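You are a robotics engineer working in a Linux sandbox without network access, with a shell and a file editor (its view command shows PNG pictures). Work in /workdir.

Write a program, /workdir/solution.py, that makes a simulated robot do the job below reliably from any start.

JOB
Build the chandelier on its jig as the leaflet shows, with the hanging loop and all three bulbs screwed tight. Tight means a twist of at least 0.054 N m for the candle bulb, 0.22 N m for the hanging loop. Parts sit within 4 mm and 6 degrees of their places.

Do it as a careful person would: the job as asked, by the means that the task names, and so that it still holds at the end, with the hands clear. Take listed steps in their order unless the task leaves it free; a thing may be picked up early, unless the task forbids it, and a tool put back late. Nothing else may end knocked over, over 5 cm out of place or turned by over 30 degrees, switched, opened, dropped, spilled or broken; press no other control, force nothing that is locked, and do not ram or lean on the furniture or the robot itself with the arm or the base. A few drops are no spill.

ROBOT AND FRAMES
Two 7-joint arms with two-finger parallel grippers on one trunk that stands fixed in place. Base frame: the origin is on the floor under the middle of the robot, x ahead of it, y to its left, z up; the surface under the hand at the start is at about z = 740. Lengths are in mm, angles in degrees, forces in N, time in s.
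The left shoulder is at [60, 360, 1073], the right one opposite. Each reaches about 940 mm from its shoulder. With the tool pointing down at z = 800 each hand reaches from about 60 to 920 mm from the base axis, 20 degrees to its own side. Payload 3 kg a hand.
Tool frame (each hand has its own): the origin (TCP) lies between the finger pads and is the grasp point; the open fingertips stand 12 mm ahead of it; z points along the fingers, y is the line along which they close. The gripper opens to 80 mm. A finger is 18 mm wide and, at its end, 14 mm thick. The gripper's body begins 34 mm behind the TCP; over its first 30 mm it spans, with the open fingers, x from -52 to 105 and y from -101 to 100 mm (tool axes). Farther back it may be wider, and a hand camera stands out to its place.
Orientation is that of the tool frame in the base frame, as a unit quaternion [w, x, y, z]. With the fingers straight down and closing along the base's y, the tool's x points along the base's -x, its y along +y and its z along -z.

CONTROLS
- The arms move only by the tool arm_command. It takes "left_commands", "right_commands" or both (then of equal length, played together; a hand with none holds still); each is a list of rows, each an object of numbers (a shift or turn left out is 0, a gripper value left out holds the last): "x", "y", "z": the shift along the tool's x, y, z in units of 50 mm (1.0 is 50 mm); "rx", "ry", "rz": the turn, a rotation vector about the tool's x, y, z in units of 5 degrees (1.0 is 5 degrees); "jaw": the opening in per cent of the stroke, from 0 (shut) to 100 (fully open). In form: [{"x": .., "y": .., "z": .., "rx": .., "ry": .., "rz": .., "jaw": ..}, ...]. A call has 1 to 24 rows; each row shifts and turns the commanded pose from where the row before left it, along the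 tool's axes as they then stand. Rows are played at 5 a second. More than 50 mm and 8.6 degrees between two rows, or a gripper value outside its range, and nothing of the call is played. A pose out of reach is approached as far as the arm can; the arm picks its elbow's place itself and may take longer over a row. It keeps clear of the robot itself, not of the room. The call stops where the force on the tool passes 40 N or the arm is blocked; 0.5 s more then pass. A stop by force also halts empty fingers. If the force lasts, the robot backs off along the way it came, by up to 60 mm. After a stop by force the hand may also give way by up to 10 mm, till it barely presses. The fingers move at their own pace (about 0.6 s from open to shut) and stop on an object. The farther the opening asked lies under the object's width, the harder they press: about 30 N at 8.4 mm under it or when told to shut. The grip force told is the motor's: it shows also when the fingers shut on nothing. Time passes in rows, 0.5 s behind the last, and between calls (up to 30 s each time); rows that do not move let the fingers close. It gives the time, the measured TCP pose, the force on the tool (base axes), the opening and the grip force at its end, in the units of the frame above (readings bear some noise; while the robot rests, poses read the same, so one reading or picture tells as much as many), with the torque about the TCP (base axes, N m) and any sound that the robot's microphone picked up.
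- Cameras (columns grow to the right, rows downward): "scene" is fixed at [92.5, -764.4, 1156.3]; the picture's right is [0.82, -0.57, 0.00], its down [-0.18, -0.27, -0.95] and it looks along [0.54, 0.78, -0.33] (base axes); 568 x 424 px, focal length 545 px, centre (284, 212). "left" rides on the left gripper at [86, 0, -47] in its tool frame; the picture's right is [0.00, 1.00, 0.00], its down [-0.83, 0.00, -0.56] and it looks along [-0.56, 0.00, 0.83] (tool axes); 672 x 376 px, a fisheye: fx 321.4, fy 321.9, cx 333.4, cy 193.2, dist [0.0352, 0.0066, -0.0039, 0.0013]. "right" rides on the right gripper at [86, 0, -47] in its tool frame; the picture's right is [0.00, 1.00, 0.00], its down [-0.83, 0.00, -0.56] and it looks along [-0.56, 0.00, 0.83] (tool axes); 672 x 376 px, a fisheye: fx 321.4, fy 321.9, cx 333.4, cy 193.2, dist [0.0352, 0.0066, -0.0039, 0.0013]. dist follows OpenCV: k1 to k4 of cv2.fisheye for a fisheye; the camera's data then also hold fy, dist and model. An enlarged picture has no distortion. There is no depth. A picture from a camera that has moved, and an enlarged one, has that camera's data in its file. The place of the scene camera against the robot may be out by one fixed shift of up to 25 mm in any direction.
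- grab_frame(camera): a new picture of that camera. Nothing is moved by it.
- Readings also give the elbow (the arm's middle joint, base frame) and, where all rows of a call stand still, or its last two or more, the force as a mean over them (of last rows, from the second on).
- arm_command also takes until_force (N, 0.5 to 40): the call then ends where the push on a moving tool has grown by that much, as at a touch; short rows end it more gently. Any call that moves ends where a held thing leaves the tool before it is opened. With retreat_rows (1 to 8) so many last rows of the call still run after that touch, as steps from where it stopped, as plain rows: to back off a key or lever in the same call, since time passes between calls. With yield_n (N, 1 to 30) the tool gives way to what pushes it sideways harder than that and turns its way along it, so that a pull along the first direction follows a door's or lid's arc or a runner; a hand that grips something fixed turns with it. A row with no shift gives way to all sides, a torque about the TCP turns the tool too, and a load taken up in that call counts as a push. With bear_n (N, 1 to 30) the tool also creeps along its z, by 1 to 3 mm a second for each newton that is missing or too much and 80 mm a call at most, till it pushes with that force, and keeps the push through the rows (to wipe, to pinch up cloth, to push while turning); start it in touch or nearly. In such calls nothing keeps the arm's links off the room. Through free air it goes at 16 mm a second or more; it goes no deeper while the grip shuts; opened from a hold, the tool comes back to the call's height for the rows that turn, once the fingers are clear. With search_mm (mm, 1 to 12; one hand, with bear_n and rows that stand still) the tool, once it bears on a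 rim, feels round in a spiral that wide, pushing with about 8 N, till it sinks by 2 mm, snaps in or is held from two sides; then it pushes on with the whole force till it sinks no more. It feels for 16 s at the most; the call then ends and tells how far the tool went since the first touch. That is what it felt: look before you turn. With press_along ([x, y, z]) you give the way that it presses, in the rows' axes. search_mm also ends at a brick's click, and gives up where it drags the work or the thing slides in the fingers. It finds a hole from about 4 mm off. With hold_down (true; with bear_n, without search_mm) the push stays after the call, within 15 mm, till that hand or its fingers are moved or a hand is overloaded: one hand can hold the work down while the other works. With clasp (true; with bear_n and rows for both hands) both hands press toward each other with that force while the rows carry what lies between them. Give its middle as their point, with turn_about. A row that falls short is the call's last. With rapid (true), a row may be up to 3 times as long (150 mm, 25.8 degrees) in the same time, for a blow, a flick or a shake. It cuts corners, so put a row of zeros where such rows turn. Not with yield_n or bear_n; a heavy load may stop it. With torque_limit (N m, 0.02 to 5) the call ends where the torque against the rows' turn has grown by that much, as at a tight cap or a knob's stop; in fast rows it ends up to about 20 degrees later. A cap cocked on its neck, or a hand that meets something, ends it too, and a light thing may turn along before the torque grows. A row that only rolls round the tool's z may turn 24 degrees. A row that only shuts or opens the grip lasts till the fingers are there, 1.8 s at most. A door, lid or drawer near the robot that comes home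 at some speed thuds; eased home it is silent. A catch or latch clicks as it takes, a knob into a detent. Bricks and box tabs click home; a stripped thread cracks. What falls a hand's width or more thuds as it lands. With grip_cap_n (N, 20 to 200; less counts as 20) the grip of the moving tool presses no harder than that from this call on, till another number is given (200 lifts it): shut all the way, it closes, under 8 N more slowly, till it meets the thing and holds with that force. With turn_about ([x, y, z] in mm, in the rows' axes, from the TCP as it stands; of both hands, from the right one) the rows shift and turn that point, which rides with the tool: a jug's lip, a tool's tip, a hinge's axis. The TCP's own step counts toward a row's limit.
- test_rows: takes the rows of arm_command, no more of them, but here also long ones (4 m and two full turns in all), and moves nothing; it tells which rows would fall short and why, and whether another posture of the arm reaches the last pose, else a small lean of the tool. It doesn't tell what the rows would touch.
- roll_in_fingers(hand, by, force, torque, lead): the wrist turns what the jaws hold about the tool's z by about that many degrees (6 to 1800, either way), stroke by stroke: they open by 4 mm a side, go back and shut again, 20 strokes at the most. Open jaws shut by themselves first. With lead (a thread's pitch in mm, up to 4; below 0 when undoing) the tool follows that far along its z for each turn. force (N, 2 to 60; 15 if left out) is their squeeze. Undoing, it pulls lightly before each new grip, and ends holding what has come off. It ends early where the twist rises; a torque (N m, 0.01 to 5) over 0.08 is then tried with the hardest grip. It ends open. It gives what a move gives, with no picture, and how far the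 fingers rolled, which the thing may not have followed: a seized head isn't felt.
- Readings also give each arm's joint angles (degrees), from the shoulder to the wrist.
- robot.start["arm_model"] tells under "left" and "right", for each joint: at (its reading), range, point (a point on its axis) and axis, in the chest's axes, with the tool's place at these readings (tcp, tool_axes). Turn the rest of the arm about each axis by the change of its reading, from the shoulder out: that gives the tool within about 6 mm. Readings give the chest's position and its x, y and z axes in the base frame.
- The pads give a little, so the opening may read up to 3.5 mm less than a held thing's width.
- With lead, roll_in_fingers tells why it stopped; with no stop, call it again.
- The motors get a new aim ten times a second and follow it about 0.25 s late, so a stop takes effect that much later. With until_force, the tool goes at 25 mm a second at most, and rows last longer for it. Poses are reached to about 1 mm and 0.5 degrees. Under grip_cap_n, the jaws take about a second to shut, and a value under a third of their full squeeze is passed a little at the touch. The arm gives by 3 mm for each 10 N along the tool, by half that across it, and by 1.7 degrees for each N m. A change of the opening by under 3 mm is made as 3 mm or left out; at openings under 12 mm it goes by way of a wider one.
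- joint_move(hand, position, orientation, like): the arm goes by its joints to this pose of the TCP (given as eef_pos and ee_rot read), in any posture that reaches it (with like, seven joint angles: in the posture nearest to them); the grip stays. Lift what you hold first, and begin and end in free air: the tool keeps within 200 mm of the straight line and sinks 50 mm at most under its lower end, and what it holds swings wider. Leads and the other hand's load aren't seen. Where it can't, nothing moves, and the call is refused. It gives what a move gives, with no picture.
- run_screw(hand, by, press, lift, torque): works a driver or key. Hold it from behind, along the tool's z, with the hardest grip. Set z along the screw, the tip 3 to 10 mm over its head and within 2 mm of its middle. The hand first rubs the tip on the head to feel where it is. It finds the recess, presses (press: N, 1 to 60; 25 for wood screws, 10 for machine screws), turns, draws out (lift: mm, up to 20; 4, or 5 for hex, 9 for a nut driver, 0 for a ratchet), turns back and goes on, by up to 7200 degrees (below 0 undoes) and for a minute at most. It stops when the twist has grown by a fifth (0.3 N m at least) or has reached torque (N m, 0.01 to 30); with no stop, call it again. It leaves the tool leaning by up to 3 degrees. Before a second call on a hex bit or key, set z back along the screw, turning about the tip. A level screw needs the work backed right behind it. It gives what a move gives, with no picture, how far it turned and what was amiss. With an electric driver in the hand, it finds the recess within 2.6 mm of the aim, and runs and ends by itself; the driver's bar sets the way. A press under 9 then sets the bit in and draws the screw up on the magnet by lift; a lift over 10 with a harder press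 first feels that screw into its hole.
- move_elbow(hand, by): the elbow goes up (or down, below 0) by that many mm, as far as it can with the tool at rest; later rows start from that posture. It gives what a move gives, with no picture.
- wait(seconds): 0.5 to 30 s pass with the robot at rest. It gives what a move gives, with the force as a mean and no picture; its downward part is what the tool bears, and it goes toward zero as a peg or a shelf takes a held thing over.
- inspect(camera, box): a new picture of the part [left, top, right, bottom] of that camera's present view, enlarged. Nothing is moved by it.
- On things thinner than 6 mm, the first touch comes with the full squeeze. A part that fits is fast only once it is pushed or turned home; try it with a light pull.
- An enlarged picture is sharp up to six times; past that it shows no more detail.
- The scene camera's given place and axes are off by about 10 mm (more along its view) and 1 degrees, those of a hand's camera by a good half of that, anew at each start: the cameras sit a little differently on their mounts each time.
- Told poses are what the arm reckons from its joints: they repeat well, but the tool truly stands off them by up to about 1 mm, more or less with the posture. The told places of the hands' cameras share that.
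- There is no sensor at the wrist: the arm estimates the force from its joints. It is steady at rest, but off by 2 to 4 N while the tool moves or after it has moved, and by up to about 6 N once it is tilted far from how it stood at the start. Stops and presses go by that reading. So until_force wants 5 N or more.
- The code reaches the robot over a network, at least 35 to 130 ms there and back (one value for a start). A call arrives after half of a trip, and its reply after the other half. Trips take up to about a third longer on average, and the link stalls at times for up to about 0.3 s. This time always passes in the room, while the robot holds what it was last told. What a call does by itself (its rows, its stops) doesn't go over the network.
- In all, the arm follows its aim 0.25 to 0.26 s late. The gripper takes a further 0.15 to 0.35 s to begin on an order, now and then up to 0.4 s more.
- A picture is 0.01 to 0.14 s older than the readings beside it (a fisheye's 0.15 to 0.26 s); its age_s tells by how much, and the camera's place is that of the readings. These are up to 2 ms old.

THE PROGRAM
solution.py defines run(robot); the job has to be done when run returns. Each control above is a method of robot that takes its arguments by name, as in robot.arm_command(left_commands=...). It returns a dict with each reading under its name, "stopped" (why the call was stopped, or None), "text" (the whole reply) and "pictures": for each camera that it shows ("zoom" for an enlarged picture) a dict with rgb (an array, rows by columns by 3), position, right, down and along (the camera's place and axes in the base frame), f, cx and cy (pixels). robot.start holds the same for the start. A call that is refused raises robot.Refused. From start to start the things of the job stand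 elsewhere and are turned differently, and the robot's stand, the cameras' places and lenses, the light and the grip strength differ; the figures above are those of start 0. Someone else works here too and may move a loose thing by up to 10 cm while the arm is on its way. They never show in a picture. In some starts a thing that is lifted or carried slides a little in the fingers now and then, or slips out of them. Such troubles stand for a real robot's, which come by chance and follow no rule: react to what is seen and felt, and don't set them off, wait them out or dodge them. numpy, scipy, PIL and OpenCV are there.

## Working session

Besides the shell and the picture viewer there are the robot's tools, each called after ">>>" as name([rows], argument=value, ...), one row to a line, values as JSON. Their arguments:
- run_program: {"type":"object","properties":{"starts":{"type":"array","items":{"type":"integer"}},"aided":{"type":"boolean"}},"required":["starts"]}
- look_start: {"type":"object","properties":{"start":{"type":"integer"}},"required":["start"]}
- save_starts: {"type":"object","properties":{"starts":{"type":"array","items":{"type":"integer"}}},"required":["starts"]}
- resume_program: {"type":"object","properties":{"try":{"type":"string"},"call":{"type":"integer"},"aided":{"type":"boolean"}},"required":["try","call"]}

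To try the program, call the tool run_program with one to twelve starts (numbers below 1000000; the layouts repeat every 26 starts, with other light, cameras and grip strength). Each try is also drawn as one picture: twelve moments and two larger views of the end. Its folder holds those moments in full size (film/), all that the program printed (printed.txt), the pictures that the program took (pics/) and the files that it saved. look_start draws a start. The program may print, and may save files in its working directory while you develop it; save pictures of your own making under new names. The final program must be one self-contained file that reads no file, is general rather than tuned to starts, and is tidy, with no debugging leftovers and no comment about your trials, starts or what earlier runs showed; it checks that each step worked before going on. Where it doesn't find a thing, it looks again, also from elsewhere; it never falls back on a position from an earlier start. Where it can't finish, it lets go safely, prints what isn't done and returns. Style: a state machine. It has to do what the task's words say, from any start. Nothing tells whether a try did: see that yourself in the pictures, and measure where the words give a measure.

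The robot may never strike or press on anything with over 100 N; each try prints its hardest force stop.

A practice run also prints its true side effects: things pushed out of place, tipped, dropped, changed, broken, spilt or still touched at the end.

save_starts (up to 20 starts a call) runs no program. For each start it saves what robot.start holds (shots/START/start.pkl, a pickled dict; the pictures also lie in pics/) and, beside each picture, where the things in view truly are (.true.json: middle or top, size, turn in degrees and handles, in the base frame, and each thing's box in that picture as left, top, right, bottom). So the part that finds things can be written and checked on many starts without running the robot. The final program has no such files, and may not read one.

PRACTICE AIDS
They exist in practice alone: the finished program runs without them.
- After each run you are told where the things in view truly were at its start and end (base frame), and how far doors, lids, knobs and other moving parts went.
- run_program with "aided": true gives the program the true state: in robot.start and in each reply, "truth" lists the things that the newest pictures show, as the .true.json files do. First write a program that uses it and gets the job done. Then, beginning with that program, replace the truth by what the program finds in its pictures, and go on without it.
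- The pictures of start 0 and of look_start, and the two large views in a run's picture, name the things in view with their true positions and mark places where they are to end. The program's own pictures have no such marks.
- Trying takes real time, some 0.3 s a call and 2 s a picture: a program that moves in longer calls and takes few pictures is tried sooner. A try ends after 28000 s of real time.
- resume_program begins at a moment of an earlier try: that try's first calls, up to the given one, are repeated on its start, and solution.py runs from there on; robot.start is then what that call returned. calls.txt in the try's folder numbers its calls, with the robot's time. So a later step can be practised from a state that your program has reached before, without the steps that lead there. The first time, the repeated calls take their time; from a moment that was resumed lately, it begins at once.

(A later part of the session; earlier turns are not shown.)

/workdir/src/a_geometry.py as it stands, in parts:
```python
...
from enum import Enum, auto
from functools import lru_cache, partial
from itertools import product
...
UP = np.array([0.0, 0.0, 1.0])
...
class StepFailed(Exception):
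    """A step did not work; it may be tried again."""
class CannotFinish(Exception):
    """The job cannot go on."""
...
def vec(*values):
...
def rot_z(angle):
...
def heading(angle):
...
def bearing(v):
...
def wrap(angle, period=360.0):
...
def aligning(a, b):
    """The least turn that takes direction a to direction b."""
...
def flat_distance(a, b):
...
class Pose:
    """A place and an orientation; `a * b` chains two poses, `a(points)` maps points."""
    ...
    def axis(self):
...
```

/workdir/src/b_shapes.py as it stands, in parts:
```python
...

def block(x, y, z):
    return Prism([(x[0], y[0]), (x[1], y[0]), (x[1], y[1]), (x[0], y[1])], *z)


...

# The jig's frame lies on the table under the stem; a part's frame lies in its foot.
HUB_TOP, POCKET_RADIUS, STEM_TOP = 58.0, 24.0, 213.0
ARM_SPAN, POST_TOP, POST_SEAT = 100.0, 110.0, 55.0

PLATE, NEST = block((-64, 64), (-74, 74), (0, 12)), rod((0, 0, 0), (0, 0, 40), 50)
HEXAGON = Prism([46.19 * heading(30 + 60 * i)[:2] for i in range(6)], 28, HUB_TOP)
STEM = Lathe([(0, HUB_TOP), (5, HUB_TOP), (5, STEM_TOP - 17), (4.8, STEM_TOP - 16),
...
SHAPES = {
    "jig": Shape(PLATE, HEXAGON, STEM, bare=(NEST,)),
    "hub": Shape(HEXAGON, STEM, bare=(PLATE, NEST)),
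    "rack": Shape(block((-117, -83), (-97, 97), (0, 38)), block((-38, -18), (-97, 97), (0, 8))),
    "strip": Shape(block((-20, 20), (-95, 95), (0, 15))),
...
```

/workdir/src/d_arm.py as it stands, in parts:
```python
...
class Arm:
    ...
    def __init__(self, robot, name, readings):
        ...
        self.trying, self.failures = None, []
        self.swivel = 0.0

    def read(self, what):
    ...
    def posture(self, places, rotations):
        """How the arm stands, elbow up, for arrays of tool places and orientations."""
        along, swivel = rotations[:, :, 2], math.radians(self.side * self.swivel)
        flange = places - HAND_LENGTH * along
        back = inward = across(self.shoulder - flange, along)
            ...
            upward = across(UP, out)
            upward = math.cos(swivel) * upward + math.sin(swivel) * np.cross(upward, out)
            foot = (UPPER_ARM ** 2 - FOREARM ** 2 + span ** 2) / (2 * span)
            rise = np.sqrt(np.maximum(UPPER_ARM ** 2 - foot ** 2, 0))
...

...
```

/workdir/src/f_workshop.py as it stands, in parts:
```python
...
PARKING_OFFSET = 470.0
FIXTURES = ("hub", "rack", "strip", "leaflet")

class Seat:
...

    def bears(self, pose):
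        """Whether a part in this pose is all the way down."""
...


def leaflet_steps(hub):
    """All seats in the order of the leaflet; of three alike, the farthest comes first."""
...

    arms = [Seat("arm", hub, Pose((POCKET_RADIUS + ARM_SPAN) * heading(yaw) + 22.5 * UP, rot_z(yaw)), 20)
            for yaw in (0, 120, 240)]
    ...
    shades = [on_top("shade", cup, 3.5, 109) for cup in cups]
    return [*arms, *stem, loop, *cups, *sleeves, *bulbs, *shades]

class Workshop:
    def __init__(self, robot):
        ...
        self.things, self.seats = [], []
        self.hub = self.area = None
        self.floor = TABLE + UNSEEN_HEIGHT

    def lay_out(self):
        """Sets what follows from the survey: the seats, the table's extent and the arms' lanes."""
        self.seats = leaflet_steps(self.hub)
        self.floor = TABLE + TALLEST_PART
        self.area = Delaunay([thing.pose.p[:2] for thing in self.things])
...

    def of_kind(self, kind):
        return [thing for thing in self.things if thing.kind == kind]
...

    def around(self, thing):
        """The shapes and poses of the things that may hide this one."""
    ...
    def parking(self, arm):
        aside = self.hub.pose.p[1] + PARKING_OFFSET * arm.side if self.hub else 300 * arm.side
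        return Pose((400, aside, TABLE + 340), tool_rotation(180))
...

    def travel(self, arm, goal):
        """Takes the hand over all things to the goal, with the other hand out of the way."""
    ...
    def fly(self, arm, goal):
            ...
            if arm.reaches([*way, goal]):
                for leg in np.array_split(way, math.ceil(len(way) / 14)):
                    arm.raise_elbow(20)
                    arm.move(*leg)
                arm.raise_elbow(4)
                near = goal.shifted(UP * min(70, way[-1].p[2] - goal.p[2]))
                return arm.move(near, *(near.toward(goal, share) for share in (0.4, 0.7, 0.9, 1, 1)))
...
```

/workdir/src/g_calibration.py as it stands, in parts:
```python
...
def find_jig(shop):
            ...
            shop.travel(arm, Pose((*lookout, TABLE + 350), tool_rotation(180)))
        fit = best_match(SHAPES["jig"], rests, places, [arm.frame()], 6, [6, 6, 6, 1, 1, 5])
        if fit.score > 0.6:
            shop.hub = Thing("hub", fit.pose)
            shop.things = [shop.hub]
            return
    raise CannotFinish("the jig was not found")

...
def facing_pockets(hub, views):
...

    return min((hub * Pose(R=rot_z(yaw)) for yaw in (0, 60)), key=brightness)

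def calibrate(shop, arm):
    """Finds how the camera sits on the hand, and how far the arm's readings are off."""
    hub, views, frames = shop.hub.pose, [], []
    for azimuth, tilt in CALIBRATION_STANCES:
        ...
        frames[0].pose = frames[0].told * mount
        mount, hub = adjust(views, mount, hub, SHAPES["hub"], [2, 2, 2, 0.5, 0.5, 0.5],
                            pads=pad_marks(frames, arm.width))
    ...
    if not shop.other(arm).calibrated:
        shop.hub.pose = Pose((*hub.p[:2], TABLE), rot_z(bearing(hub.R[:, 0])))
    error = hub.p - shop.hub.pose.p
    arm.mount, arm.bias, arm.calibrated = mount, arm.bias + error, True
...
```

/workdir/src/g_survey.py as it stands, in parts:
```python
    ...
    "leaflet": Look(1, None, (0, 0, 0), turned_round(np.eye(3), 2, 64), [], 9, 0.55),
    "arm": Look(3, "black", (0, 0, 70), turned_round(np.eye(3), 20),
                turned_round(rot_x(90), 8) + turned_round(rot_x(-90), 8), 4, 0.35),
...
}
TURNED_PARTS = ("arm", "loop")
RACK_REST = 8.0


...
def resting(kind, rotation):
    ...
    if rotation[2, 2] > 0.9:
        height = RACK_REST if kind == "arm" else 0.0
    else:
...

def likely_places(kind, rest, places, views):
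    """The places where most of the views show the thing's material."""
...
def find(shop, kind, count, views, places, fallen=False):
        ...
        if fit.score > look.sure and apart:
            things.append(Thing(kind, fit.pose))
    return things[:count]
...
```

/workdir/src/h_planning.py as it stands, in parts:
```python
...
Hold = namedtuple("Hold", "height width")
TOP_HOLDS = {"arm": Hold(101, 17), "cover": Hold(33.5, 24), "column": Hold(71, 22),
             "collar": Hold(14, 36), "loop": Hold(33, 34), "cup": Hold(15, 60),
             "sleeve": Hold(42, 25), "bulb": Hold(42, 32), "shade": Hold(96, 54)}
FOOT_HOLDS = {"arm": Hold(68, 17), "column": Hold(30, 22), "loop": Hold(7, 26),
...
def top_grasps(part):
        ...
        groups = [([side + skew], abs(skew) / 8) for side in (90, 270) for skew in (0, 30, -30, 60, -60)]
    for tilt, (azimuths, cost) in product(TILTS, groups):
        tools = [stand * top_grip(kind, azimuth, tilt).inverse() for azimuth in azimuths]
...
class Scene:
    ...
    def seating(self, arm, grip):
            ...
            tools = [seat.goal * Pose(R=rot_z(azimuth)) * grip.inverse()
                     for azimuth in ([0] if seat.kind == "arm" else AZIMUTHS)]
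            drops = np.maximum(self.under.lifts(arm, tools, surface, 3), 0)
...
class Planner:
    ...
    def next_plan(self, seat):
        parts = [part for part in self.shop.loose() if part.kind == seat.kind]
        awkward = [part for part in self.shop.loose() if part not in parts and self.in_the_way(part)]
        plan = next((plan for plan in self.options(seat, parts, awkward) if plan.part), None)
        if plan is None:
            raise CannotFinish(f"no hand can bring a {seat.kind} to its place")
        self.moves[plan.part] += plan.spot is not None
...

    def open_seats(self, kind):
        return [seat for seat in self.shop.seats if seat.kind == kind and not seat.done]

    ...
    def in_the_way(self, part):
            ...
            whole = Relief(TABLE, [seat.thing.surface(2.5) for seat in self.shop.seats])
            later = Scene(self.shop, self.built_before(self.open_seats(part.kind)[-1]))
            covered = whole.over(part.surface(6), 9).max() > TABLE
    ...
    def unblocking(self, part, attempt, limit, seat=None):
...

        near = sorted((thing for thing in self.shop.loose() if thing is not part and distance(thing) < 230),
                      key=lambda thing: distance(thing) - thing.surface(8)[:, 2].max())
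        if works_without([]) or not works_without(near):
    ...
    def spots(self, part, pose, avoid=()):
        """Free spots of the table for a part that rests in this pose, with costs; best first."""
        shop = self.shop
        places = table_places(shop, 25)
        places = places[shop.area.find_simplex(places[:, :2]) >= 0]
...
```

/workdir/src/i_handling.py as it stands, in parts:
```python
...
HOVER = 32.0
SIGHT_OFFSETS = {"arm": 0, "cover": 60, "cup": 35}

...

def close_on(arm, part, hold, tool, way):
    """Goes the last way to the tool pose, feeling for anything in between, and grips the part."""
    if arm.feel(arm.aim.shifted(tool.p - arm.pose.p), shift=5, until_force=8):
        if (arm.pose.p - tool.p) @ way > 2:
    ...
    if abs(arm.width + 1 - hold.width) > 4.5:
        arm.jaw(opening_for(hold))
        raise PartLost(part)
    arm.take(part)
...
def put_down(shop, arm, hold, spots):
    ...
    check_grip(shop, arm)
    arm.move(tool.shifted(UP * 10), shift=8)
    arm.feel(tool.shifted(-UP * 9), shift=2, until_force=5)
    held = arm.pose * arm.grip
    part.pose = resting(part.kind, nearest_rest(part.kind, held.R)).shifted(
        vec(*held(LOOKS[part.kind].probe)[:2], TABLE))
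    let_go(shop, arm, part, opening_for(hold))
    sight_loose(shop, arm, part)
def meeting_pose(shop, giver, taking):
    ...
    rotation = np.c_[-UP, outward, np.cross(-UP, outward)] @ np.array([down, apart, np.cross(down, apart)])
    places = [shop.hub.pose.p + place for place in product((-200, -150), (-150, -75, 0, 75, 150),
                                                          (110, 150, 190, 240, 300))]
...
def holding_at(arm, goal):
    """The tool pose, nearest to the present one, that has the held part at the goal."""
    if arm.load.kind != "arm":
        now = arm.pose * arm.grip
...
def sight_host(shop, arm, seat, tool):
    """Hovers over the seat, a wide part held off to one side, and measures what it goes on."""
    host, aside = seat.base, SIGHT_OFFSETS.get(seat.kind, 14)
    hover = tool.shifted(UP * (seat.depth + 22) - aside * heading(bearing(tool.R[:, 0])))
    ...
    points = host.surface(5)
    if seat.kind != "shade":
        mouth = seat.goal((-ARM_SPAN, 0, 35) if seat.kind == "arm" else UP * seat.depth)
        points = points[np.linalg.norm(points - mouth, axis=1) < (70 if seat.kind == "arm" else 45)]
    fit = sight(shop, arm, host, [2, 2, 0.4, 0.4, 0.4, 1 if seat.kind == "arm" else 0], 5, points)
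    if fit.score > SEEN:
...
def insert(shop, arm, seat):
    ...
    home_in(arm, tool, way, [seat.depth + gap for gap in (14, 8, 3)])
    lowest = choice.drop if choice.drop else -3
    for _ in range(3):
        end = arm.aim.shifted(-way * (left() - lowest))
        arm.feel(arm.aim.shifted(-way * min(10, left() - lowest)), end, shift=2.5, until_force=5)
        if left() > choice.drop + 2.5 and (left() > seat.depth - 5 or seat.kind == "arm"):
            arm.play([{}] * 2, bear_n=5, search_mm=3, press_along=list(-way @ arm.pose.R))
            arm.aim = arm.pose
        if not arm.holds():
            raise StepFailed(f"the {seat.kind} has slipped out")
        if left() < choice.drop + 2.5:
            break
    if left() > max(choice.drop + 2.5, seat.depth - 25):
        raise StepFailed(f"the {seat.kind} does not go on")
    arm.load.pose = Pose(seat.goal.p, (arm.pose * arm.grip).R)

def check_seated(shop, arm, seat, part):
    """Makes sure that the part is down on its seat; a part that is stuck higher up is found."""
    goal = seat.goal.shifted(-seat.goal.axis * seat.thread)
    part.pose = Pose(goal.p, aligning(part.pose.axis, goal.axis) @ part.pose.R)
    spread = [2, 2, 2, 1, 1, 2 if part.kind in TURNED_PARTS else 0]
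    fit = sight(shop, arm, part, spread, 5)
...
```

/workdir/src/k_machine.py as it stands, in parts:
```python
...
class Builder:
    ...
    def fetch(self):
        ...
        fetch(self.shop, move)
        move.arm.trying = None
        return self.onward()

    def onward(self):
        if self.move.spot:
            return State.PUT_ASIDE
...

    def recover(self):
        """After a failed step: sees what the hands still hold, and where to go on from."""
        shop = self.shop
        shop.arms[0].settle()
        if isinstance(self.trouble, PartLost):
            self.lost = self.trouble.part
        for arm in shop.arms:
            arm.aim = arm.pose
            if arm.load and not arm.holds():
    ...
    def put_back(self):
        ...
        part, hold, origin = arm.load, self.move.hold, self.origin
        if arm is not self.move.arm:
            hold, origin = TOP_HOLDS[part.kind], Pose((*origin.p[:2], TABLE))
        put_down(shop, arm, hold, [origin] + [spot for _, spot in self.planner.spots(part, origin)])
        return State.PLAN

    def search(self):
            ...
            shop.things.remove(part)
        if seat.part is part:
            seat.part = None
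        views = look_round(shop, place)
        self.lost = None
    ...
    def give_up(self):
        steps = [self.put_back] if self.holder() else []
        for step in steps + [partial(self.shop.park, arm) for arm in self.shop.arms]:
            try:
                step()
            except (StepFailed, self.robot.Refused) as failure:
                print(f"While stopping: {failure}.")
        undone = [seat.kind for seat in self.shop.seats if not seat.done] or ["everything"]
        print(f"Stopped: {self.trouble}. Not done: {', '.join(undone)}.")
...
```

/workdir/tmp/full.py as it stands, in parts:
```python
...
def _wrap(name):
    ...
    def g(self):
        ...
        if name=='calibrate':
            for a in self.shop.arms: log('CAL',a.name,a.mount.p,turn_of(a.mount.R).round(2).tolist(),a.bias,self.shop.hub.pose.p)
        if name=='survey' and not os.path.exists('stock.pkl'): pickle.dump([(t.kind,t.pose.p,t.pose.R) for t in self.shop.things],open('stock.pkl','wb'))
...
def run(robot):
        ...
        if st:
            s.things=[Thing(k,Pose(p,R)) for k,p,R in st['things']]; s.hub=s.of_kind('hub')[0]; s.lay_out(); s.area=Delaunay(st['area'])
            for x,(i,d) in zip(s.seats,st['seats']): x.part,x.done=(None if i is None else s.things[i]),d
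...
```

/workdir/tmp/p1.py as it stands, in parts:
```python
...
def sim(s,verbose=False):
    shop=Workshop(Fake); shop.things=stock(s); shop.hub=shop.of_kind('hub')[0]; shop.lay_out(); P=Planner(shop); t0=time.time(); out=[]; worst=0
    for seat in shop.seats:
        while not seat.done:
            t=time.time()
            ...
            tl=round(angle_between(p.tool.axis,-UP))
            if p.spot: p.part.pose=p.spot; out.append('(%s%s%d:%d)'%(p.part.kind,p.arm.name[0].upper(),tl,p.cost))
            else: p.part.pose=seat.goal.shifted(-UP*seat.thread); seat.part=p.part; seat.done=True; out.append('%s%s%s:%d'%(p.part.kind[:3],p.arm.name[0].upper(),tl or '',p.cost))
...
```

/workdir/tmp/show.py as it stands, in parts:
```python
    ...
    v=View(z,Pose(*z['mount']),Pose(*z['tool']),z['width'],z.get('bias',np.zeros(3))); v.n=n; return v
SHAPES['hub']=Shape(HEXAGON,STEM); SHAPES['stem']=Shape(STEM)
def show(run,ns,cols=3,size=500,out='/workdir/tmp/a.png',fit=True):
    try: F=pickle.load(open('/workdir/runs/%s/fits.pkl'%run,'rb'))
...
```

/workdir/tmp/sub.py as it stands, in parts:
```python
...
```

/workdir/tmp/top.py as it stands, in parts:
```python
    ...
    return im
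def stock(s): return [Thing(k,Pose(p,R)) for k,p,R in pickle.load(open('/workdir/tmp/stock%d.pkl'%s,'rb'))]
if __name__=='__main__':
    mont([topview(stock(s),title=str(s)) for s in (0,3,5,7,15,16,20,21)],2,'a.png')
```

```bash
cd /workdir/tmp; cat > e1.py <<'E'
from sub import sub
# swivel out
sub('d_arm.py','        self.swivel = 0.0\n','')
sub('d_arm.py','        along, swivel = rotations[:, :, 2], math.radians(self.side * self.swivel)\n','        along = rotations[:, :, 2]\n')
sub('d_arm.py','            upward = math.cos(swivel) * upward + math.sin(swivel) * np.cross(upward, out)\n','')
# shapes
sub('b_shapes.py','''# The jig's frame lies on the table under the stem; a part's frame lies in its foot.
HUB_TOP, POCKET_RADIUS, STEM_TOP = 58.0, 24.0, 213.0''','''# The frames of jig and hub lie on the table under the stem; that of any other part in its foot.
HUB_FOOT, NEST_TOP, HUB_TOP, STEM_TOP, POCKET_RADIUS = 30.0, 41.0, 58.0, 213.0, 24.0''')
sub('b_shapes.py','''PLATE, NEST = block((-64, 64), (-74, 74), (0, 12)), rod((0, 0, 0), (0, 0, 40), 50)
HEXAGON = Prism([46.19 * heading(30 + 60 * i)[:2] for i in range(6)], 28, HUB_TOP)''','''PLATE, NEST = block((-65, 65), (-75, 75), (0, 11)), rod((0, 0, 0), (0, 0, NEST_TOP), 50)
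NEST_BLOCKS = [block((41.2, 49), (-15.3, 15.3), (HUB_FOOT, NEST_TOP), Pose(R=rot_z(60 * i)))
               for i in range(6)]
HEXAGON = Prism([46.19 * heading(30 + 60 * i)[:2] for i in range(6)], HUB_FOOT, HUB_TOP)''')
sub('b_shapes.py','''def block(x, y, z):
    return Prism([(x[0], y[0]), (x[1], y[0]), (x[1], y[1]), (x[0], y[1])], *z)''','''def block(x, y, z, pose=None):
    return Prism([(x[0], y[0]), (x[1], y[0]), (x[1], y[1]), (x[0], y[1])], *z, pose)''')
sub('b_shapes.py','''    "jig": Shape(PLATE, HEXAGON, STEM, bare=(NEST,)),
    "hub": Shape(HEXAGON, STEM, bare=(PLATE, NEST)),
''','''    "jig": Shape(PLATE, *NEST_BLOCKS, bare=(rod((0, 0, 0), (0, 0, HUB_FOOT + 1), 52),)),
    "jig with hub": Shape(PLATE, HEXAGON, STEM, bare=(NEST,)),
    "hub in jig": Shape(HEXAGON, STEM, bare=(NEST,)),
    "hub": Shape(HEXAGON, STEM),
''')
# calibration
sub('g_calibration.py','SHAPES["jig"]','SHAPES["jig with hub"]',0)
sub('g_calibration.py','SHAPES["hub"]','SHAPES["hub in jig"]',0)
sub('g_calibration.py','''            shop.hub = Thing("hub", fit.pose)
            shop.things = [shop.hub]
            return
''','''            return shop.set_jig(fit.pose)
''')
sub('g_calibration.py','hub, views, frames = shop.hub.pose, [], []','hub, views, frames = shop.jig.pose, [], []')
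sub('g_calibration.py','''        shop.hub.pose = Pose((*hub.p[:2], TABLE), rot_z(bearing(hub.R[:, 0])))
    error = hub.p - shop.hub.pose.p''','''        shop.set_jig(Pose((*hub.p[:2], TABLE), rot_z(bearing(hub.R[:, 0]))))
    error = hub.p - shop.jig.pose.p''')
sub('g_calibration.py','for yaw in (0, 60)), key=brightness)','for yaw in (0, 180)), key=brightness)')
sub('g_survey.py','shop.hub.pose','shop.jig.pose',0)
sub('i_handling.py','shop.hub.pose','shop.jig.pose',0)
# workshop
sub('f_workshop.py','FIXTURES = ("hub", "rack"','FIXTURES = ("jig", "rack"')
sub('f_workshop.py','def leaflet_steps(hub):','def leaflet_steps(jig):')
sub('f_workshop.py','''    arms = [Seat("arm", hub,''','''    hub = Seat("hub", jig, Pose(), NEST_TOP - HUB_FOOT)
    arms = [Seat("arm", hub,''')
sub('f_workshop.py','return [*arms, *stem, loop,','return [hub, *arms, *stem, loop,')
sub('f_workshop.py','self.hub = self.area = None','self.jig = self.area = None')
sub('f_workshop.py','''    def lay_out(self):''','''    def set_jig(self, pose):
        self.jig = Thing("jig", pose)
        self.things = [self.jig, Thing("hub", pose)]

    def lay_out(self):''')
sub('f_workshop.py','''        self.seats = leaflet_steps(self.hub)
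''','''        self.seats = leaflet_steps(self.jig)
        self.seats[0].part, self.seats[0].done = self.of_kind("hub")[0], True
''')
sub('f_workshop.py','self.hub.pose.p[1] + PARKING_OFFSET * arm.side if self.hub else','self.jig.pose.p[1] + PARKING_OFFSET * arm.side if self.jig else')
sub('f_workshop.py','''    def of_kind(self, kind):''','''    def unseat(self, part):
        for seat in self.seats:
            if seat.part is part:
                seat.part, seat.done = None, False

    def of_kind(self, kind):''')
sub('f_workshop.py','''    def around(self, thing):''','''    def movable(self):
        """The loose parts, and the hub as long as it bears nothing."""
        seated = [seat.part for seat in self.seats if seat.part]
        return self.loose() + (seated if len(seated) == 1 else [])

    def around(self, thing):''')
sub('f_workshop.py','''    def travel(self, arm, goal):''','''    def set_opening(self, arm, width):
        """Lifts the empty hand clear of all things, and sets its fingers there."""
        self.park(self.other(arm))
        if headroom := self.headroom(arm, arm.aim):
            arm.move(arm.aim.shifted(UP * headroom))
        arm.jaw(width)

    def travel(self, arm, goal):''')
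sub('f_workshop.py','''                for leg in np.array_split(way, math.ceil(len(way) / 14)):
                    arm.raise_elbow(20)
                    arm.move(*leg)
                arm.raise_elbow(4)
''','''                for legs_left, leg in reversed(list(enumerate(legs(way)[::-1]))):
                    arm.move(*leg)
                    arm.raise_elbow(20 if legs_left else 4)
''')
sub('f_workshop.py','''                for legs_left, leg in reversed(list(enumerate(legs(way)[::-1]))):
                    arm.move(*leg)
                    arm.raise_elbow(20 if legs_left else 4)
''','''                for leg in np.array_split(way, math.ceil(len(way) / 14)):
                    arm.move(*leg)
                    arm.raise_elbow(4 if leg[-1] is way[-1] else 20)
''')
# survey
sub('g_survey.py','''    "arm": Look(3, "black"''','''    "hub": Look(1, "black", (0, 0, HUB_TOP), turned_round(np.eye(3), 6, 60), []),
    "arm": Look(3, "black"''')
sub('g_survey.py','''TURNED_PARTS = ("arm", "loop")
RACK_REST = 8.0
''','''KEYED_PARTS, TURNED_PARTS = ("hub", "arm"), ("hub", "arm", "loop")
STANDING_HEIGHTS = {"hub": -HUB_FOOT, "arm": 8.0}
''')
sub('g_survey.py','height = RACK_REST if kind == "arm" else 0.0','height = STANDING_HEIGHTS.get(kind, 0.0)')
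sub('g_survey.py','''def likely_places(''','''def set_on_table(kind, pose):
    """The pose that a part comes to when it is lowered on to the table like this."""
    place = vec(*pose(LOOKS[kind].probe)[:2], TABLE)
    return resting(kind, nearest_rest(kind, pose.R)).shifted(place)


def likely_places(''')
sub('g_survey.py','''            things.append(Thing(kind, fit.pose))''','''            pose = facing_pockets(fit.pose, nearest_views(views, fit.pose.p, 4)) if kind == "hub" else fit.pose
            things.append(Thing(kind, pose))''')
# planning
sub('h_planning.py','TOP_HOLDS = {"arm": Hold(101, 17), "cover": Hold(33.5, 24), "column": Hold(71, 22),\n             "collar": Hold(14, 36), "loop": Hold(33, 34), "cup": Hold(15, 60),\n             "sleeve": Hold(42, 25), "bulb": Hold(42, 32), "shade": Hold(96, 54)}',
 'TOP_HOLDS = {"hub": Hold(195, 10), "arm": Hold(101, 17), "cover": Hold(33.5, 24),\n             "column": Hold(71, 22), "collar": Hold(14, 36), "loop": Hold(33, 34),\n             "cup": Hold(15, 60), "sleeve": Hold(42, 25), "bulb": Hold(42, 32),\n             "shade": Hold(96, 54)}')
sub('h_planning.py','''    for tilt, (azimuths, cost) in product(TILTS, groups):''','''    elif kind == "hub":
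        groups = [([azimuth], 0) for azimuth in range(0, 360, 30)]
    for tilt, (azimuths, cost) in product(TILTS, groups):''')
sub('h_planning.py','([0] if seat.kind == "arm" else AZIMUTHS)','([0] if seat.kind in KEYED_PARTS else AZIMUTHS)')
sub('h_planning.py','''        awkward = [part for part in self.shop.loose() if part not in parts and self.in_the_way(part)]
''','''        awkward = [part for part in self.shop.loose() if part not in parts and self.in_the_way(part)]
        stuck = [part for part in parts if flat_distance(part.pose.p, seat.goal.p) < 20]
        parts = stuck or parts
''')
sub('h_planning.py','''    def open_seats(self, kind):
        return [seat for seat in self.shop.seats if seat.kind == kind and not seat.done]''','''    def seats_for(self, part):
        return [seat for seat in self.shop.seats if seat.kind == part.kind and seat.part in (None, part)]''')
sub('h_planning.py','self.open_seats(part.kind)','self.seats_for(part)',0)
sub('h_planning.py','''        near = sorted((thing for thing in self.shop.loose() if thing is not part and distance(thing) < 230),
                      key=lambda thing: distance(thing) - thing.surface(8)[:, 2].max())''','''        near = sorted((thing for thing in self.shop.movable() if thing is not part and distance(thing) < 230),
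                      key=lambda thing: (thing.kind == "hub", distance(thing) - thing.surface(8)[:, 2].max()))''')
sub('h_planning.py','''        """Free spots of the table for a part that rests in this pose, with costs; best first."""
        shop = self.shop
''','''        """Free spots of the table for a part that is turned like this, with costs; best first."""
        shop, pose = self.shop, set_on_table(part.kind, pose)
''')
# handling
sub('i_handling.py','SIGHT_OFFSETS = {"arm": 0, "cover": 60, "cup": 35}','''# How far a part is held off to one side while its host is measured, and how much of that is looked at.
SIGHTINGS = {"hub": (0, 110), "arm": (0, 70), "cover": (60, 45), "cup": (35, 45), "shade": (14, 150)}''')
sub('i_handling.py','''    host, aside = seat.base, SIGHT_OFFSETS.get(seat.kind, 14)''','''    host, (aside, extent) = seat.base, SIGHTINGS.get(seat.kind, (14, 45))''')
sub('i_handling.py','''    if seat.kind != "shade":
        mouth = seat.goal((-ARM_SPAN, 0, 35) if seat.kind == "arm" else UP * seat.depth)
        points = points[np.linalg.norm(points - mouth, axis=1) < (70 if seat.kind == "arm" else 45)]
    fit = sight(shop, arm, host, [2, 2, 0.4, 0.4, 0.4, 1 if seat.kind == "arm" else 0], 5, points)''','''    mouth = seat.goal((-ARM_SPAN, 0, 35) if seat.kind == "arm" else UP * seat.depth)
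    points = points[np.linalg.norm(points - mouth, axis=1) < extent]
    fit = sight(shop, arm, host, [2, 2, 0.4, 0.4, 0.4, seat.kind in KEYED_PARTS], 5, points)''')
sub('i_handling.py','''    if arm.load.kind != "arm":''','''    if arm.load.kind not in KEYED_PARTS:''')
sub('i_handling.py','''    arm.jaw(opening_for(hold))
    above =''','''    shop.set_opening(arm, opening_for(hold))
    above =''')
sub('i_handling.py','''    close_on(arm, part, hold, tool, way)
    arm.move(''','''    close_on(arm, part, hold, tool, way)
    shop.unseat(part)
    arm.move(''')
sub('i_handling.py','''    arm.move(tool.shifted(UP * 10), shift=8)
    arm.feel(tool.shifted(-UP * 9), shift=2, until_force=5)
    held = arm.pose * arm.grip
    part.pose = resting(part.kind, nearest_rest(part.kind, held.R)).shifted(
        vec(*held(LOOKS[part.kind].probe)[:2], TABLE))
''','''    gap = part.surface(2.5)[:, 2].min() - set_on_table(part.kind, part.pose)(part.shape.surface(2.5))[:, 2].min()
    landing = arm.aim.shifted(-UP * gap)
    arm.feel(landing.shifted(UP * 1.5), shift=4, until_force=12)
    arm.feel(landing.shifted(-UP * 2.5), shift=2, until_force=5)
    part.pose = set_on_table(part.kind, arm.pose * arm.grip)
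''')
sub('i_handling.py','''    lowest = choice.drop if choice.drop else -3
    for _ in range(3):
        end = arm.aim.shifted(-way * (left() - lowest))
        arm.feel(arm.aim.shifted(-way * min(10, left() - lowest)), end, shift=2.5, until_force=5)
        if left() > choice.drop + 2.5 and (left() > seat.depth - 5 or seat.kind == "arm"):
            arm.play([{}] * 2, bear_n=5, search_mm=3, press_along=list(-way @ arm.pose.R))
            arm.aim = arm.pose
        if not arm.holds():
            raise StepFailed(f"the {seat.kind} has slipped out")
        if left() < choice.drop + 2.5:
            break
    if left() > max(choice.drop + 2.5, seat.depth - 25):
''','''    lowest, before = choice.drop or -3, np.inf
    for _ in range(7):
        arm.feel(arm.aim.shifted(-way * (left() - lowest)), shift=2.5, until_force=5)
        blocked, before = abs(left() - before) < 1.5, left()
        if blocked and (left() > seat.depth - 5 or seat.kind in KEYED_PARTS):
            arm.play([{}] * 2, bear_n=5, search_mm=3, press_along=list(-way @ arm.pose.R))
            arm.aim, before = arm.pose, np.inf
        if not arm.holds():
            raise StepFailed(f"the {seat.kind} has slipped out")
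        if left() < choice.drop + 2.5:
            break
    if left() > max(choice.drop + 2.5, seat.depth - 25):
''')
# machine
sub('k_machine.py','''        if seat.part is part:
            seat.part = None
''','''        shop.unseat(part)
''')
sub('k_machine.py','''        if arm is not self.move.arm:
            hold, origin = TOP_HOLDS[part.kind], Pose((*origin.p[:2], TABLE))
        put_down(shop, arm, hold, [origin] + [spot for _, spot in self.planner.spots(part, origin)])''','''        if arm is not self.move.arm:
            hold, origin = TOP_HOLDS[part.kind], Pose(origin(part.shape.middle))
        spots = [spot for _, spot in self.planner.spots(part, origin)]
        put_down(shop, arm, hold, [origin] if part.kind == "arm" and origin is self.origin else spots)''')
sub('k_machine.py','''        steps = [self.put_back] if self.holder() else []
        for step in steps + [partial(self.shop.park, arm) for arm in self.shop.arms]:
            try:
                step()
            except (StepFailed, self.robot.Refused) as failure:
                print(f"While stopping: {failure}.")
''','''        for _ in range(self.MOST_TRIES):
            try:
                self.take_note()
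                if self.holder():
                    self.put_back()
                for arm in self.shop.arms:
                    self.shop.park(arm)
            except (StepFailed, self.robot.Refused) as failure:
                print(f"While stopping: {failure}.")
''')
sub('k_machine.py','''    def recover(self):
        """After a failed step: sees what the hands still hold, and where to go on from."""
        shop = self.shop
        shop.arms[0].settle()
        if isinstance(self.trouble, PartLost):
            self.lost = self.trouble.part
        for arm in shop.arms:
''','''    def take_note(self):
        """After a failed step: notes what the hands still hold, and what not to try again."""
        self.shop.arms[0].settle()
        if isinstance(self.trouble, PartLost):
            self.lost = self.trouble.part
        for arm in self.shop.arms:
''')
sub('k_machine.py','''            arm.trying = None
        if self.lost:''','''            arm.trying = None

    def recover(self):
        self.take_note()
        if self.lost:''')
sub('a_geometry.py','from functools import lru_cache, partial','from functools import lru_cache')
E
python3 e1.py
cat > ../src/j_screwing.py <<'E'
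# ---------------------------------------------------------------------------------------------
# Screwing
# ---------------------------------------------------------------------------------------------

# A thread: its pitch, the twist (N m) that counts as tight and the one to aim at, degrees for
# each row, and where to grip the part and how wide to open round it.
Thread = namedtuple("Thread", "pitch tight aim swing hold opening")
THREADS = {"bulb": Thread(2.5, 0.054, 0.28, 8, Hold(42, 32), 48),
           "loop": Thread(1.4, 0.22, 0.42, 6, Hold(44, 6), 46)}
TWIST_MARGIN = 0.07


class Crank:
    """Turns a part on its thread, stroke by stroke, within the sweep that the hand has room for.

    The hand starts at the sweep's beginning, with the part in its fingers or between them.
    The twist's reading has an offset, which shows whenever the fingers open after a stroke.
    """

    def __init__(self, shop, arm, seat):
        self.arm, self.seat, self.part, self.thread = arm, seat, seat.part, THREADS[seat.kind]
        self.rotation, self.angle, self.turned = arm.aim.R, 0.0, 0.0
        self.offsets, self.borne = [], []
        tools = [arm.aim.turned(rot_z(azimuth), self.part.pose.p) for azimuth in AZIMUTHS]
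        costs = Scene(shop, shop.standing(), seat).around.crowding(arm, tools, hand_surface(50))
        steps = max(2, free_turns(np.r_[0, 0, 0, costs[3:]])[0])
        while steps > 2 and not arm.reaches(tools[1:steps + 1]):
            steps -= 1
        self.sweep = 10.0 * steps

    def turn(self, angle, **options):
        """Turns the gripped part clockwise, following the thread; returns why it was stopped."""
        arm, start, lead = self.arm, self.arm.aim, self.thread.pitch / 360
        steps = np.linspace(0, angle, math.ceil(angle / self.thread.swing - 0.01) + 1)[1:]
        poses = [start.turned(rot_z(-step), self.part.pose.p).shifted(-UP * lead * step)
                 for step in steps]
        before = bearing(arm.pose.R[:, 0])
        stopped = arm.feel(*poses, swing=8.5, **options)
        short = wrap(angle - (before - bearing(arm.pose.R[:, 0])), 720 if stopped else 360) % 360
        short -= 360 * (short > angle + 20)
        self.angle, self.turned = self.angle + angle - short, self.turned + angle - short
        sunk = min(lead * self.turned, self.seat.thread)
        self.part.pose = Pose((*self.part.pose.p[:2], self.seat.goal.p[2] - sunk),
                              rot_z(short - angle) @ self.part.pose.R)
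        if "torque" not in stopped if stopped else short > 5:
            raise StepFailed(f"the {self.part.kind} could not be turned: {stopped or 'out of reach'}")
        return stopped

    def twist(self):
        """The twist on the part; it reads true only after a clockwise turn."""
        return self.arm.read("moment")[2] - np.median(self.offsets or [0])

    def nip_up(self):
        """Turns on in small steps while the twist rises; tells whether it has risen."""
        twists = [self.twist()]
        while sum(twists[-2:]) < 2 * self.thread.aim and len(twists) < 14:
            if self.angle > self.sweep + 6:
                break
            if len(twists) > 6 and max(twists[-3:]) < 0.15:
                return False
            self.turn(2)
            twists.append(self.twist())
        return True

    def stroke(self):
        """Turns to the end of the sweep, or until the part has come to bear."""
        step = 4
        while self.sweep - self.angle > 3:
            stopped = self.turn(min(self.sweep - self.angle, step), torque_limit=0.25)
            if (stopped or self.twist() > 0.2) and self.nip_up():
                break
            step = 24 * self.thread.swing

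    def release(self):
        """Opens the fingers; the twist falls by as much as the part has borne."""
        arm, before = self.arm, self.arm.read("moment")[2]
        arm.jaw(self.thread.opening)
        arm.load = arm.grip = None
        self.offsets.append(arm.read("moment")[2])
        self.borne.append(before - self.offsets[-1])

    def is_tight(self):
        return sum(self.borne[-2:]) > 2 * (self.thread.tight + TWIST_MARGIN)

    def grip(self):
        self.arm.jaw(0)
        if abs(self.arm.width + 1 - self.thread.hold.width) > 4.5:
            raise StepFailed(f"the fingers did not get the {self.part.kind}")

    def turn_back(self):
        """Takes the open hand back: for a bulb all the way, for the loop to its flat sides."""
        arm, start = self.arm, 0.0
        if self.part.kind == "loop":
            start = (bearing(self.rotation[:, 1]) - bearing(self.part.pose.R[:, 0])) % 180
        if start > self.sweep - 10:
            raise StepFailed(f"there is no room to turn the {self.part.kind}")
        centre = self.part.pose(UP * self.thread.hold.height)
        angles = np.linspace(self.angle, start, math.ceil(abs(self.angle - start) / 8) + 2)
        arm.move(*(Pose(centre, rot_z(-angle) @ self.rotation) for angle in angles), swing=8.5)
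        home_in(arm, arm.aim, UP, [0])
        self.angle = start

    def centre(self):
        """Brings the chandelier's arm back to the middle of its play, by its bulb."""
        arm, sideways = self.arm, self.seat.base.pose.R[:, 1]
        error = (self.seat.home - arm.pose.p) @ sideways
        if abs(error) > 1:
            self.grip()
            home_in(arm, arm.pose.shifted(error * sideways), UP, [0, 0])


def reach_round(shop, seat):
    """Brings an open hand round a part that stands on its thread; returns that arm."""
    scene, thread = Scene(shop, shop.standing(), seat), THREADS[seat.kind]
    choice, arm = min(((scene.seating(arm, top_grip(seat.kind, 0, tilt)), arm)
                       for arm, tilt in product(shop.arms, (0, 10))), key=lambda pair: pair[0].cost)
    if not np.isfinite(choice.cost):
        raise CannotFinish(f"no hand can turn the {seat.kind}")
    arm.trying = choice.tool
    shop.set_opening(arm, thread.opening)
    shop.travel(arm, choice.tool.shifted(UP * 55))
    fit = sight(shop, arm, seat.part, [1, 1, 4, 2, 2, 10 if seat.kind == "loop" else 0], 8)
    if fit.score < SEEN:
        raise PartLost(seat.part)
    seat.part.pose = seat.upright(fit.pose)
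    tool = Pose(seat.part.pose(UP * thread.hold.height), choice.tool.R)
    if arm.feel(tool, shift=5, until_force=10):
        raise StepFailed(f"the fingers met something on the way to the {seat.kind}")
    return arm


def screw_tight(shop, seat):
    """Screws the part down on its seat until it is tight; returns the arm that did it."""
    thread = THREADS[seat.kind]
    arm = next((arm for arm in shop.arms if arm.load), None) or reach_round(shop, seat)
    try:
        crank = Crank(shop, arm, seat)
        if arm.load:
            arm.feel(arm.aim.shifted(-UP))
            crank.turn(min(crank.sweep, 120), torque_limit=0.6)
            crank.release()
        while not crank.is_tight():
            if crank.turned > 360 * (seat.thread / thread.pitch + 2):
                raise StepFailed(f"the {seat.kind} does not come tight")
            crank.turn_back()
            crank.grip()
            crank.stroke()
            crank.release()
        if seat.kind == "bulb":
            crank.centre()
        return arm
    finally:
        let_go(shop, arm, seat.part, thread.opening)
E
python3 - <<'E'
from sub import sub
sub('j_screwing.py','''        short = wrap(angle - (before - bearing(arm.pose.R[:, 0])), 720 if stopped else 360) % 360
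        short -= 360 * (short > angle + 20)
''','''        short = (angle - before + bearing(arm.pose.R[:, 0]) + 60) % 360 - 60
''')
sub('f_workshop.py','''    def bears(self, pose):''','''    def upright(self, pose):
        """The pose, set straight along the seat's axis."""
        return Pose(pose.p, aligning(pose.axis, self.goal.axis) @ pose.R)

    def bears(self, pose):''')
sub('i_handling.py','''    arm.load.pose = Pose(seat.goal.p, (arm.pose * arm.grip).R)''','''    arm.load.pose = seat.upright(Pose(seat.goal.p, (arm.pose * arm.grip).R))''')
sub('i_handling.py','''    goal = seat.goal.shifted(-seat.goal.axis * seat.thread)
    part.pose = Pose(goal.p, aligning(part.pose.axis, goal.axis) @ part.pose.R)
''','''    part.pose = seat.upright(Pose(seat.goal(-UP * seat.thread), part.pose.R))
''')
# harness
sub('/workdir/tmp/full.py',"s.hub=s.of_kind('hub')[0]; s.lay_out()","s.jig=s.of_kind('jig')[0]; s.lay_out()")
sub('/workdir/tmp/full.py',"self.shop.hub.pose.p","self.shop.jig.pose.p")
sub('/workdir/tmp/top.py',"def stock(s): return [Thing(k,Pose(p,R)) for k,p,R in pickle.load(open('/workdir/tmp/stock%d.pkl'%s,'rb'))]","""def stock(s):
    T=[Thing(k,Pose(p,R)) for k,p,R in pickle.load(open('/workdir/tmp/stock%d.pkl'%s,'rb'))]
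    return T if T[0].kind=='jig' else [Thing('jig',T[0].pose)]+T""")
sub('/workdir/tmp/show.py',"SHAPES['hub']=Shape(HEXAGON,STEM); SHAPES['stem']=Shape(STEM)\n","")
s=open('p1.py').read()
s=s.replace("shop.hub=shop.of_kind('hub')[0]","shop.jig=shop.things[0]").replace("    for seat in shop.seats:\n        while not seat.done:","    if 1:\n        while seat:=shop.next_seat():").replace("if p.spot: p.part.pose=p.spot;","shop.unseat(p.part)\n            if p.spot: p.part.pose=p.spot;")
open('p1.py','w').write(s)
E
(python3 p1.py 2 3 6 0 1 4 5 7 8 11 > a.txt &  python3 p1.py 9 10 16 12 13 15 20 21 22 > b.txt; wait); cat a.txt b.txt | cut -c1-420
```

```text
2 FAIL no hand can bring a loop to its place [(array([ 632.03, -151.49,  756.71]), -95.8604159611412)] [560.5 -49.9 949.3] (hubL0:13) (bulbR12:38) hubL:1 armL:9 armL:2 armL:2 covR45:17 colR:3 colR:2 (shadeR0:10) (sleeveR10:13)
3 FAIL no hand can bring a bulb to its place [(array([769.52,  83.47, 760.82]), -75.55560447406002)] [597.36 159.51 869.5 ] (coverR0:22) (sleeveL10:11) armL:4 armL:2 armL:3 covR45:12 colR10:4 colR:2 looR12:7 cupL10:6 cupR:3 cupL:4 sleL10:3 sleL:1 sleL10:3 bulR:7 (shadeR20:12) bulR:7
6 OK 10s worst 3 (hubR0:9) (loopL0:19) hubR:2 armL:3 armL:3 armL:2 covR45:12 colR10:2 colR20:4 looR:4 cupL10:5 cupL:4 cupL20:10 sleL:2 sleR:2 sleL:2 (shadeR0:7) bulR17:11 bulR27:13 (bulbR15:15) bulL:6 shaR10:2 shaR:1 shaL:1
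0 OK 6s worst 1 (loopR0:12) (shadeL0:11) armL:2 armL:3 armL:2 covR45:12 colR10:7 colR:2 looR:3 cupL10:4 cupL10:4 cupL20:9 sleL:2 sleL:3 sleL20:4 bulR:4 bulR:6 bulR12:9 shaL:1 shaL:1 shaR20:11
1 OK 6s worst 2 (bulbL0:21) (bulbR15:26) armL10:3 armL:2 armL:2 covR45:13 colL:4 colR:2 looR:4 cupL10:4 cupL:3 cupR:4 sleL:2 sleL:2 sleL10:3 bulL:5 bulR:7 bulR12:13 shaR:1 shaR:1 shaR:2
4 OK 10s worst 4 (loopL0:26) (sleeveR0:10) (sleeveR20:17) armL:2 armL:2 armL:2 covR45:12 colR10:4 colR:2 looL:4 cupL10:4 cupL:3 cupL20:5 sleL:2 sleR10:4 sleL20:5 bulR:5 bulR12:14 (bulbR12:15) bulR:6 shaL:2 shaR:1 shaR:2
5 OK 8s worst 1 (coverR0:23) armL10:6 armL:2 armL:2 covR45:12 colL:3 colR30:7 looL:3 cupR30:10 cupL:3 cupL:4 sleL10:4 sleL10:3 sleL30:7 bulR:11 bulR:6 (shadeR0:6) (bulbR15:15) bulL:6 shaR10:4 shaR:1 shaR10:3
7 OK 7s worst 2 (cupR20:18) (columnL0:12) armL10:3 armL:2 armL:2 covL45:12 colL:3 colR10:4 (loopR12:24) looR:4 cupR10:4 cupR:4 cupL10:4 sleL:2 sleR10:4 sleR20:4 bulR:4 bulR:6 bulR12:8 shaR:1 shaR:1 shaR30:6
8 OK 10s worst 2 (cupL0:8) (cupL20:22) (bulbR0:27) armL:2 armL:2 armL:2 covR45:12 colL:3 colR:1 looR:4 cupL10:4 cupL:3 cupL:3 sleL:2 sleL10:3 sleL20:8 bulR:5 (shadeR0:9) bulR:6 (bulbR0:17) bulR:7 shaL:1 shaR:1 shaR:2
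11 OK 7s worst 1 (cupR10:15) (sleeveR0:10) armL:3 armR:2 armL:2 covR45:12 colL10:4 colR:1 (shadeR0:11) looR12:6 cupR10:4 cupR:3 cupL10:4 sleR:1 sleL:1 sleR10:7 bulR:4 bulR:6 bulL12:9 shaR:1 shaR:1 shaR10:3
9 FAIL no hand can bring a loop to its place [(array([686.56,  50.38, 755.39]), 35.498659468066805)] [608.8 100.4 949.3] (shadeR0:11) (cupL10:21) (bulbL12:23) (bulbR0:19) armL:2 armL:2 armL:2 covR45:12 colL:3 colR10:3
10 FAIL no hand can bring a loop to its place [(array([802.89,  58.68, 755.22]), 122.1721569436084)] [710.   99.8 949.3] (cupL0:25) armL10:11 armL:2 armL:3 covL45:12 colR20:8 colR10:3
16 FAIL no hand can bring a cup to its place [(array([796.65, -25.55, 740.16]), 8.89378124284713)] [598.22  56.85 817.5 ] (shadeR10:13) (bulbL12:20) (sleeveR0:14) armL30:8 armL:2 armL:2 covR45:12 colR:3 colR:3 (sleeveR10:13) (loopR0:23) looR:4 cupR:7 cupL:3
12 OK 7s worst 1 (bulbR0:20) (sleeveR0:10) armL:3 armL:2 armL:2 covL45:12 colR:3 colR:2 (loopR0:14) looR:3 cupR10:4 cupL10:4 cupL:5 sleR:1 sleL:2 sleL:1 bulR:4 bulR12:18 (bulbR0:11) bulL:7 shaR:1 shaR10:3 shaR20:5
13 OK 21s worst 9 armL:2 armL:2 armL:2 covR45:12 colR10:4 colR:2 looR24:8 cupL10:4 cupL10:4 cupL30:6 sleR:1 sleL:2 sleL:2 bulR:4 (bulbL30:24) bulL:6 (bulbL15:60) bulR:5 shaR:1 shaR:1 shaR:1
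15 OK 15s worst 7 (cupL20:17) (bulbR0:17) (shadeR0:12) (sleeveR20:20) armL30:8 armL:2 armL:2 covR45:12 colR10:4 colR:2 looL:3 cupR10:6 cupL:4 cupL:4 sleR10:5 sleL:2 sleL10:3 bulL:7 bulR:7 (bulbR15:18) bulL:6 shaR10:3 shaR:1 shaR30:7
20 OK 9s worst 2 (bulbR15:16) (sleeveR0:8) armL:2 armL:2 armL:2 covR45:12 colR20:6 colR:2 looR:4 cupR10:4 cupL:3 cupL:5 sleR:1 sleR:1 sleL:2 bulR12:8 (shadeR0:9) bulR12:9 (bulbR0:11) bulL:6 shaR:1 shaL10:2 shaR10:3
21 OK 7s worst 1 (loopR12:13) armR10:3 armL:2 armL:2 covL45:12 colR:3 colR10:3 looR:3 cupR10:4 cupL20:5 cupL:8 sleL:2 sleL10:4 sleL30:7 bulR:4 bulR24:13 (shadeR0:8) bulR:6 shaR:1 shaL:1 shaR10:3
22 OK 9s worst 2 (cupR0:12) (bulbR0:16) (shadeR10:12) armL:2 armL:2 armL:2 (shadeL20:17) covR45:13 colL:3 colL:2 looL:4 cupL10:4 cupR:3 cupL:3 sleL:2 sleR20:5 sleL45:10 bulR:4 bulR:6 (shadeR0:6) bulR:7 shaR10:3 shaL10:3 shaL10:3
```

```bash
cd /workdir/tmp; cat > t9.py <<'E'
from top import *
class Fake: start=pickle.load(open('../shots/0/start.pkl','rb'))
def setup(s):
    shop=Workshop(Fake); shop.things=stock(s); shop.jig=shop.things[0]; shop.lay_out(); return shop
ims=[]
for s,xy in ((2,(632,-151)),(3,(769,83)),(9,(686,50)),(10,(803,58)),(16,(796,-25))):
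    shop=setup(s); P=Planner(shop); part=min(shop.loose(),key=lambda t:flat_distance(t.pose.p,xy)); hub=shop.seats[0].part
    print(s,part.kind,part.pose.p,'jig',shop.jig.pose.p,bearing(shop.jig.pose.R[:,0]),'way',P.in_the_way(part))
    for name,wo in (('all',[]),('nohub',[hub]),('noloose',shop.loose()),('nohub noloose',[hub]+shop.loose()),('+norack',[hub]+shop.loose()+shop.of_kind('rack')),('+noleaflet',[hub]+shop.loose()+shop.of_kind('leaflet')),('+nojig',[hub,shop.jig]+shop.loose())):
        print('   ',name,['%.1f'%P.scene([part]+wo).pick(part,[a]).cost for a in shop.arms])
    ims.append(topview(shop.things,[(part.surface(2),(0,0,255))],title=str(s)))
mont(ims,2,'a.png')
E
python3 t9.py
```

```text
2 loop [ 632.03 -151.49  756.71] jig [560.5 -49.9 740. ] 0.1 way False
    all ['inf', 'inf']
    nohub ['inf', 'inf']
    noloose ['inf', '6.0']
    nohub noloose ['2.9', '1.5']
    +norack ['2.9', '1.5']
    +noleaflet ['2.9', '1.5']
    +nojig ['2.4', '1.0']
3 bulb [769.52  83.47 760.82] jig [659.55  52.23 740.  ] 0.09938610344634921 way True
    all ['inf', 'inf']
    nohub ['2.5', '13.7']
    noloose ['11.2', 'inf']
    nohub noloose ['2.5', '13.7']
    +norack ['2.5', '13.7']
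    +noleaflet ['2.5', '13.7']
    +nojig ['2.0', '9.2']
9 loop [686.56  50.38 755.39] jig [608.8 100.4 740. ] 0.0 way True
    all ['inf', 'inf']
    nohub ['inf', 'inf']
    noloose ['inf', 'inf']
    nohub noloose ['inf', 'inf']
    +norack ['inf', 'inf']
    +noleaflet ['inf', 'inf']
    +nojig ['1.0', '1.7']
10 loop [802.89  58.68 755.22] jig [710.   99.8 740. ] -0.1 way True
    all ['inf', 'inf']
    nohub ['inf', 'inf']
    noloose ['inf', 'inf']
    nohub noloose ['inf', 'inf']
    +norack ['inf', 'inf']
    +noleaflet ['inf', 'inf']
    +nojig ['3.9', 'inf']
16 cup [796.65 -25.55 740.16] jig [660.32 -50.49 740.  ] 0.04995185015040704 way True
    all ['inf', 'inf']
    nohub ['9.7', '9.9']
    noloose ['7.0', '43.9']
    nohub noloose ['5.2', '3.7']
    +norack ['5.2', '3.7']
    +noleaflet ['5.2', '3.7']
    +nojig ['4.7', '3.7']
```

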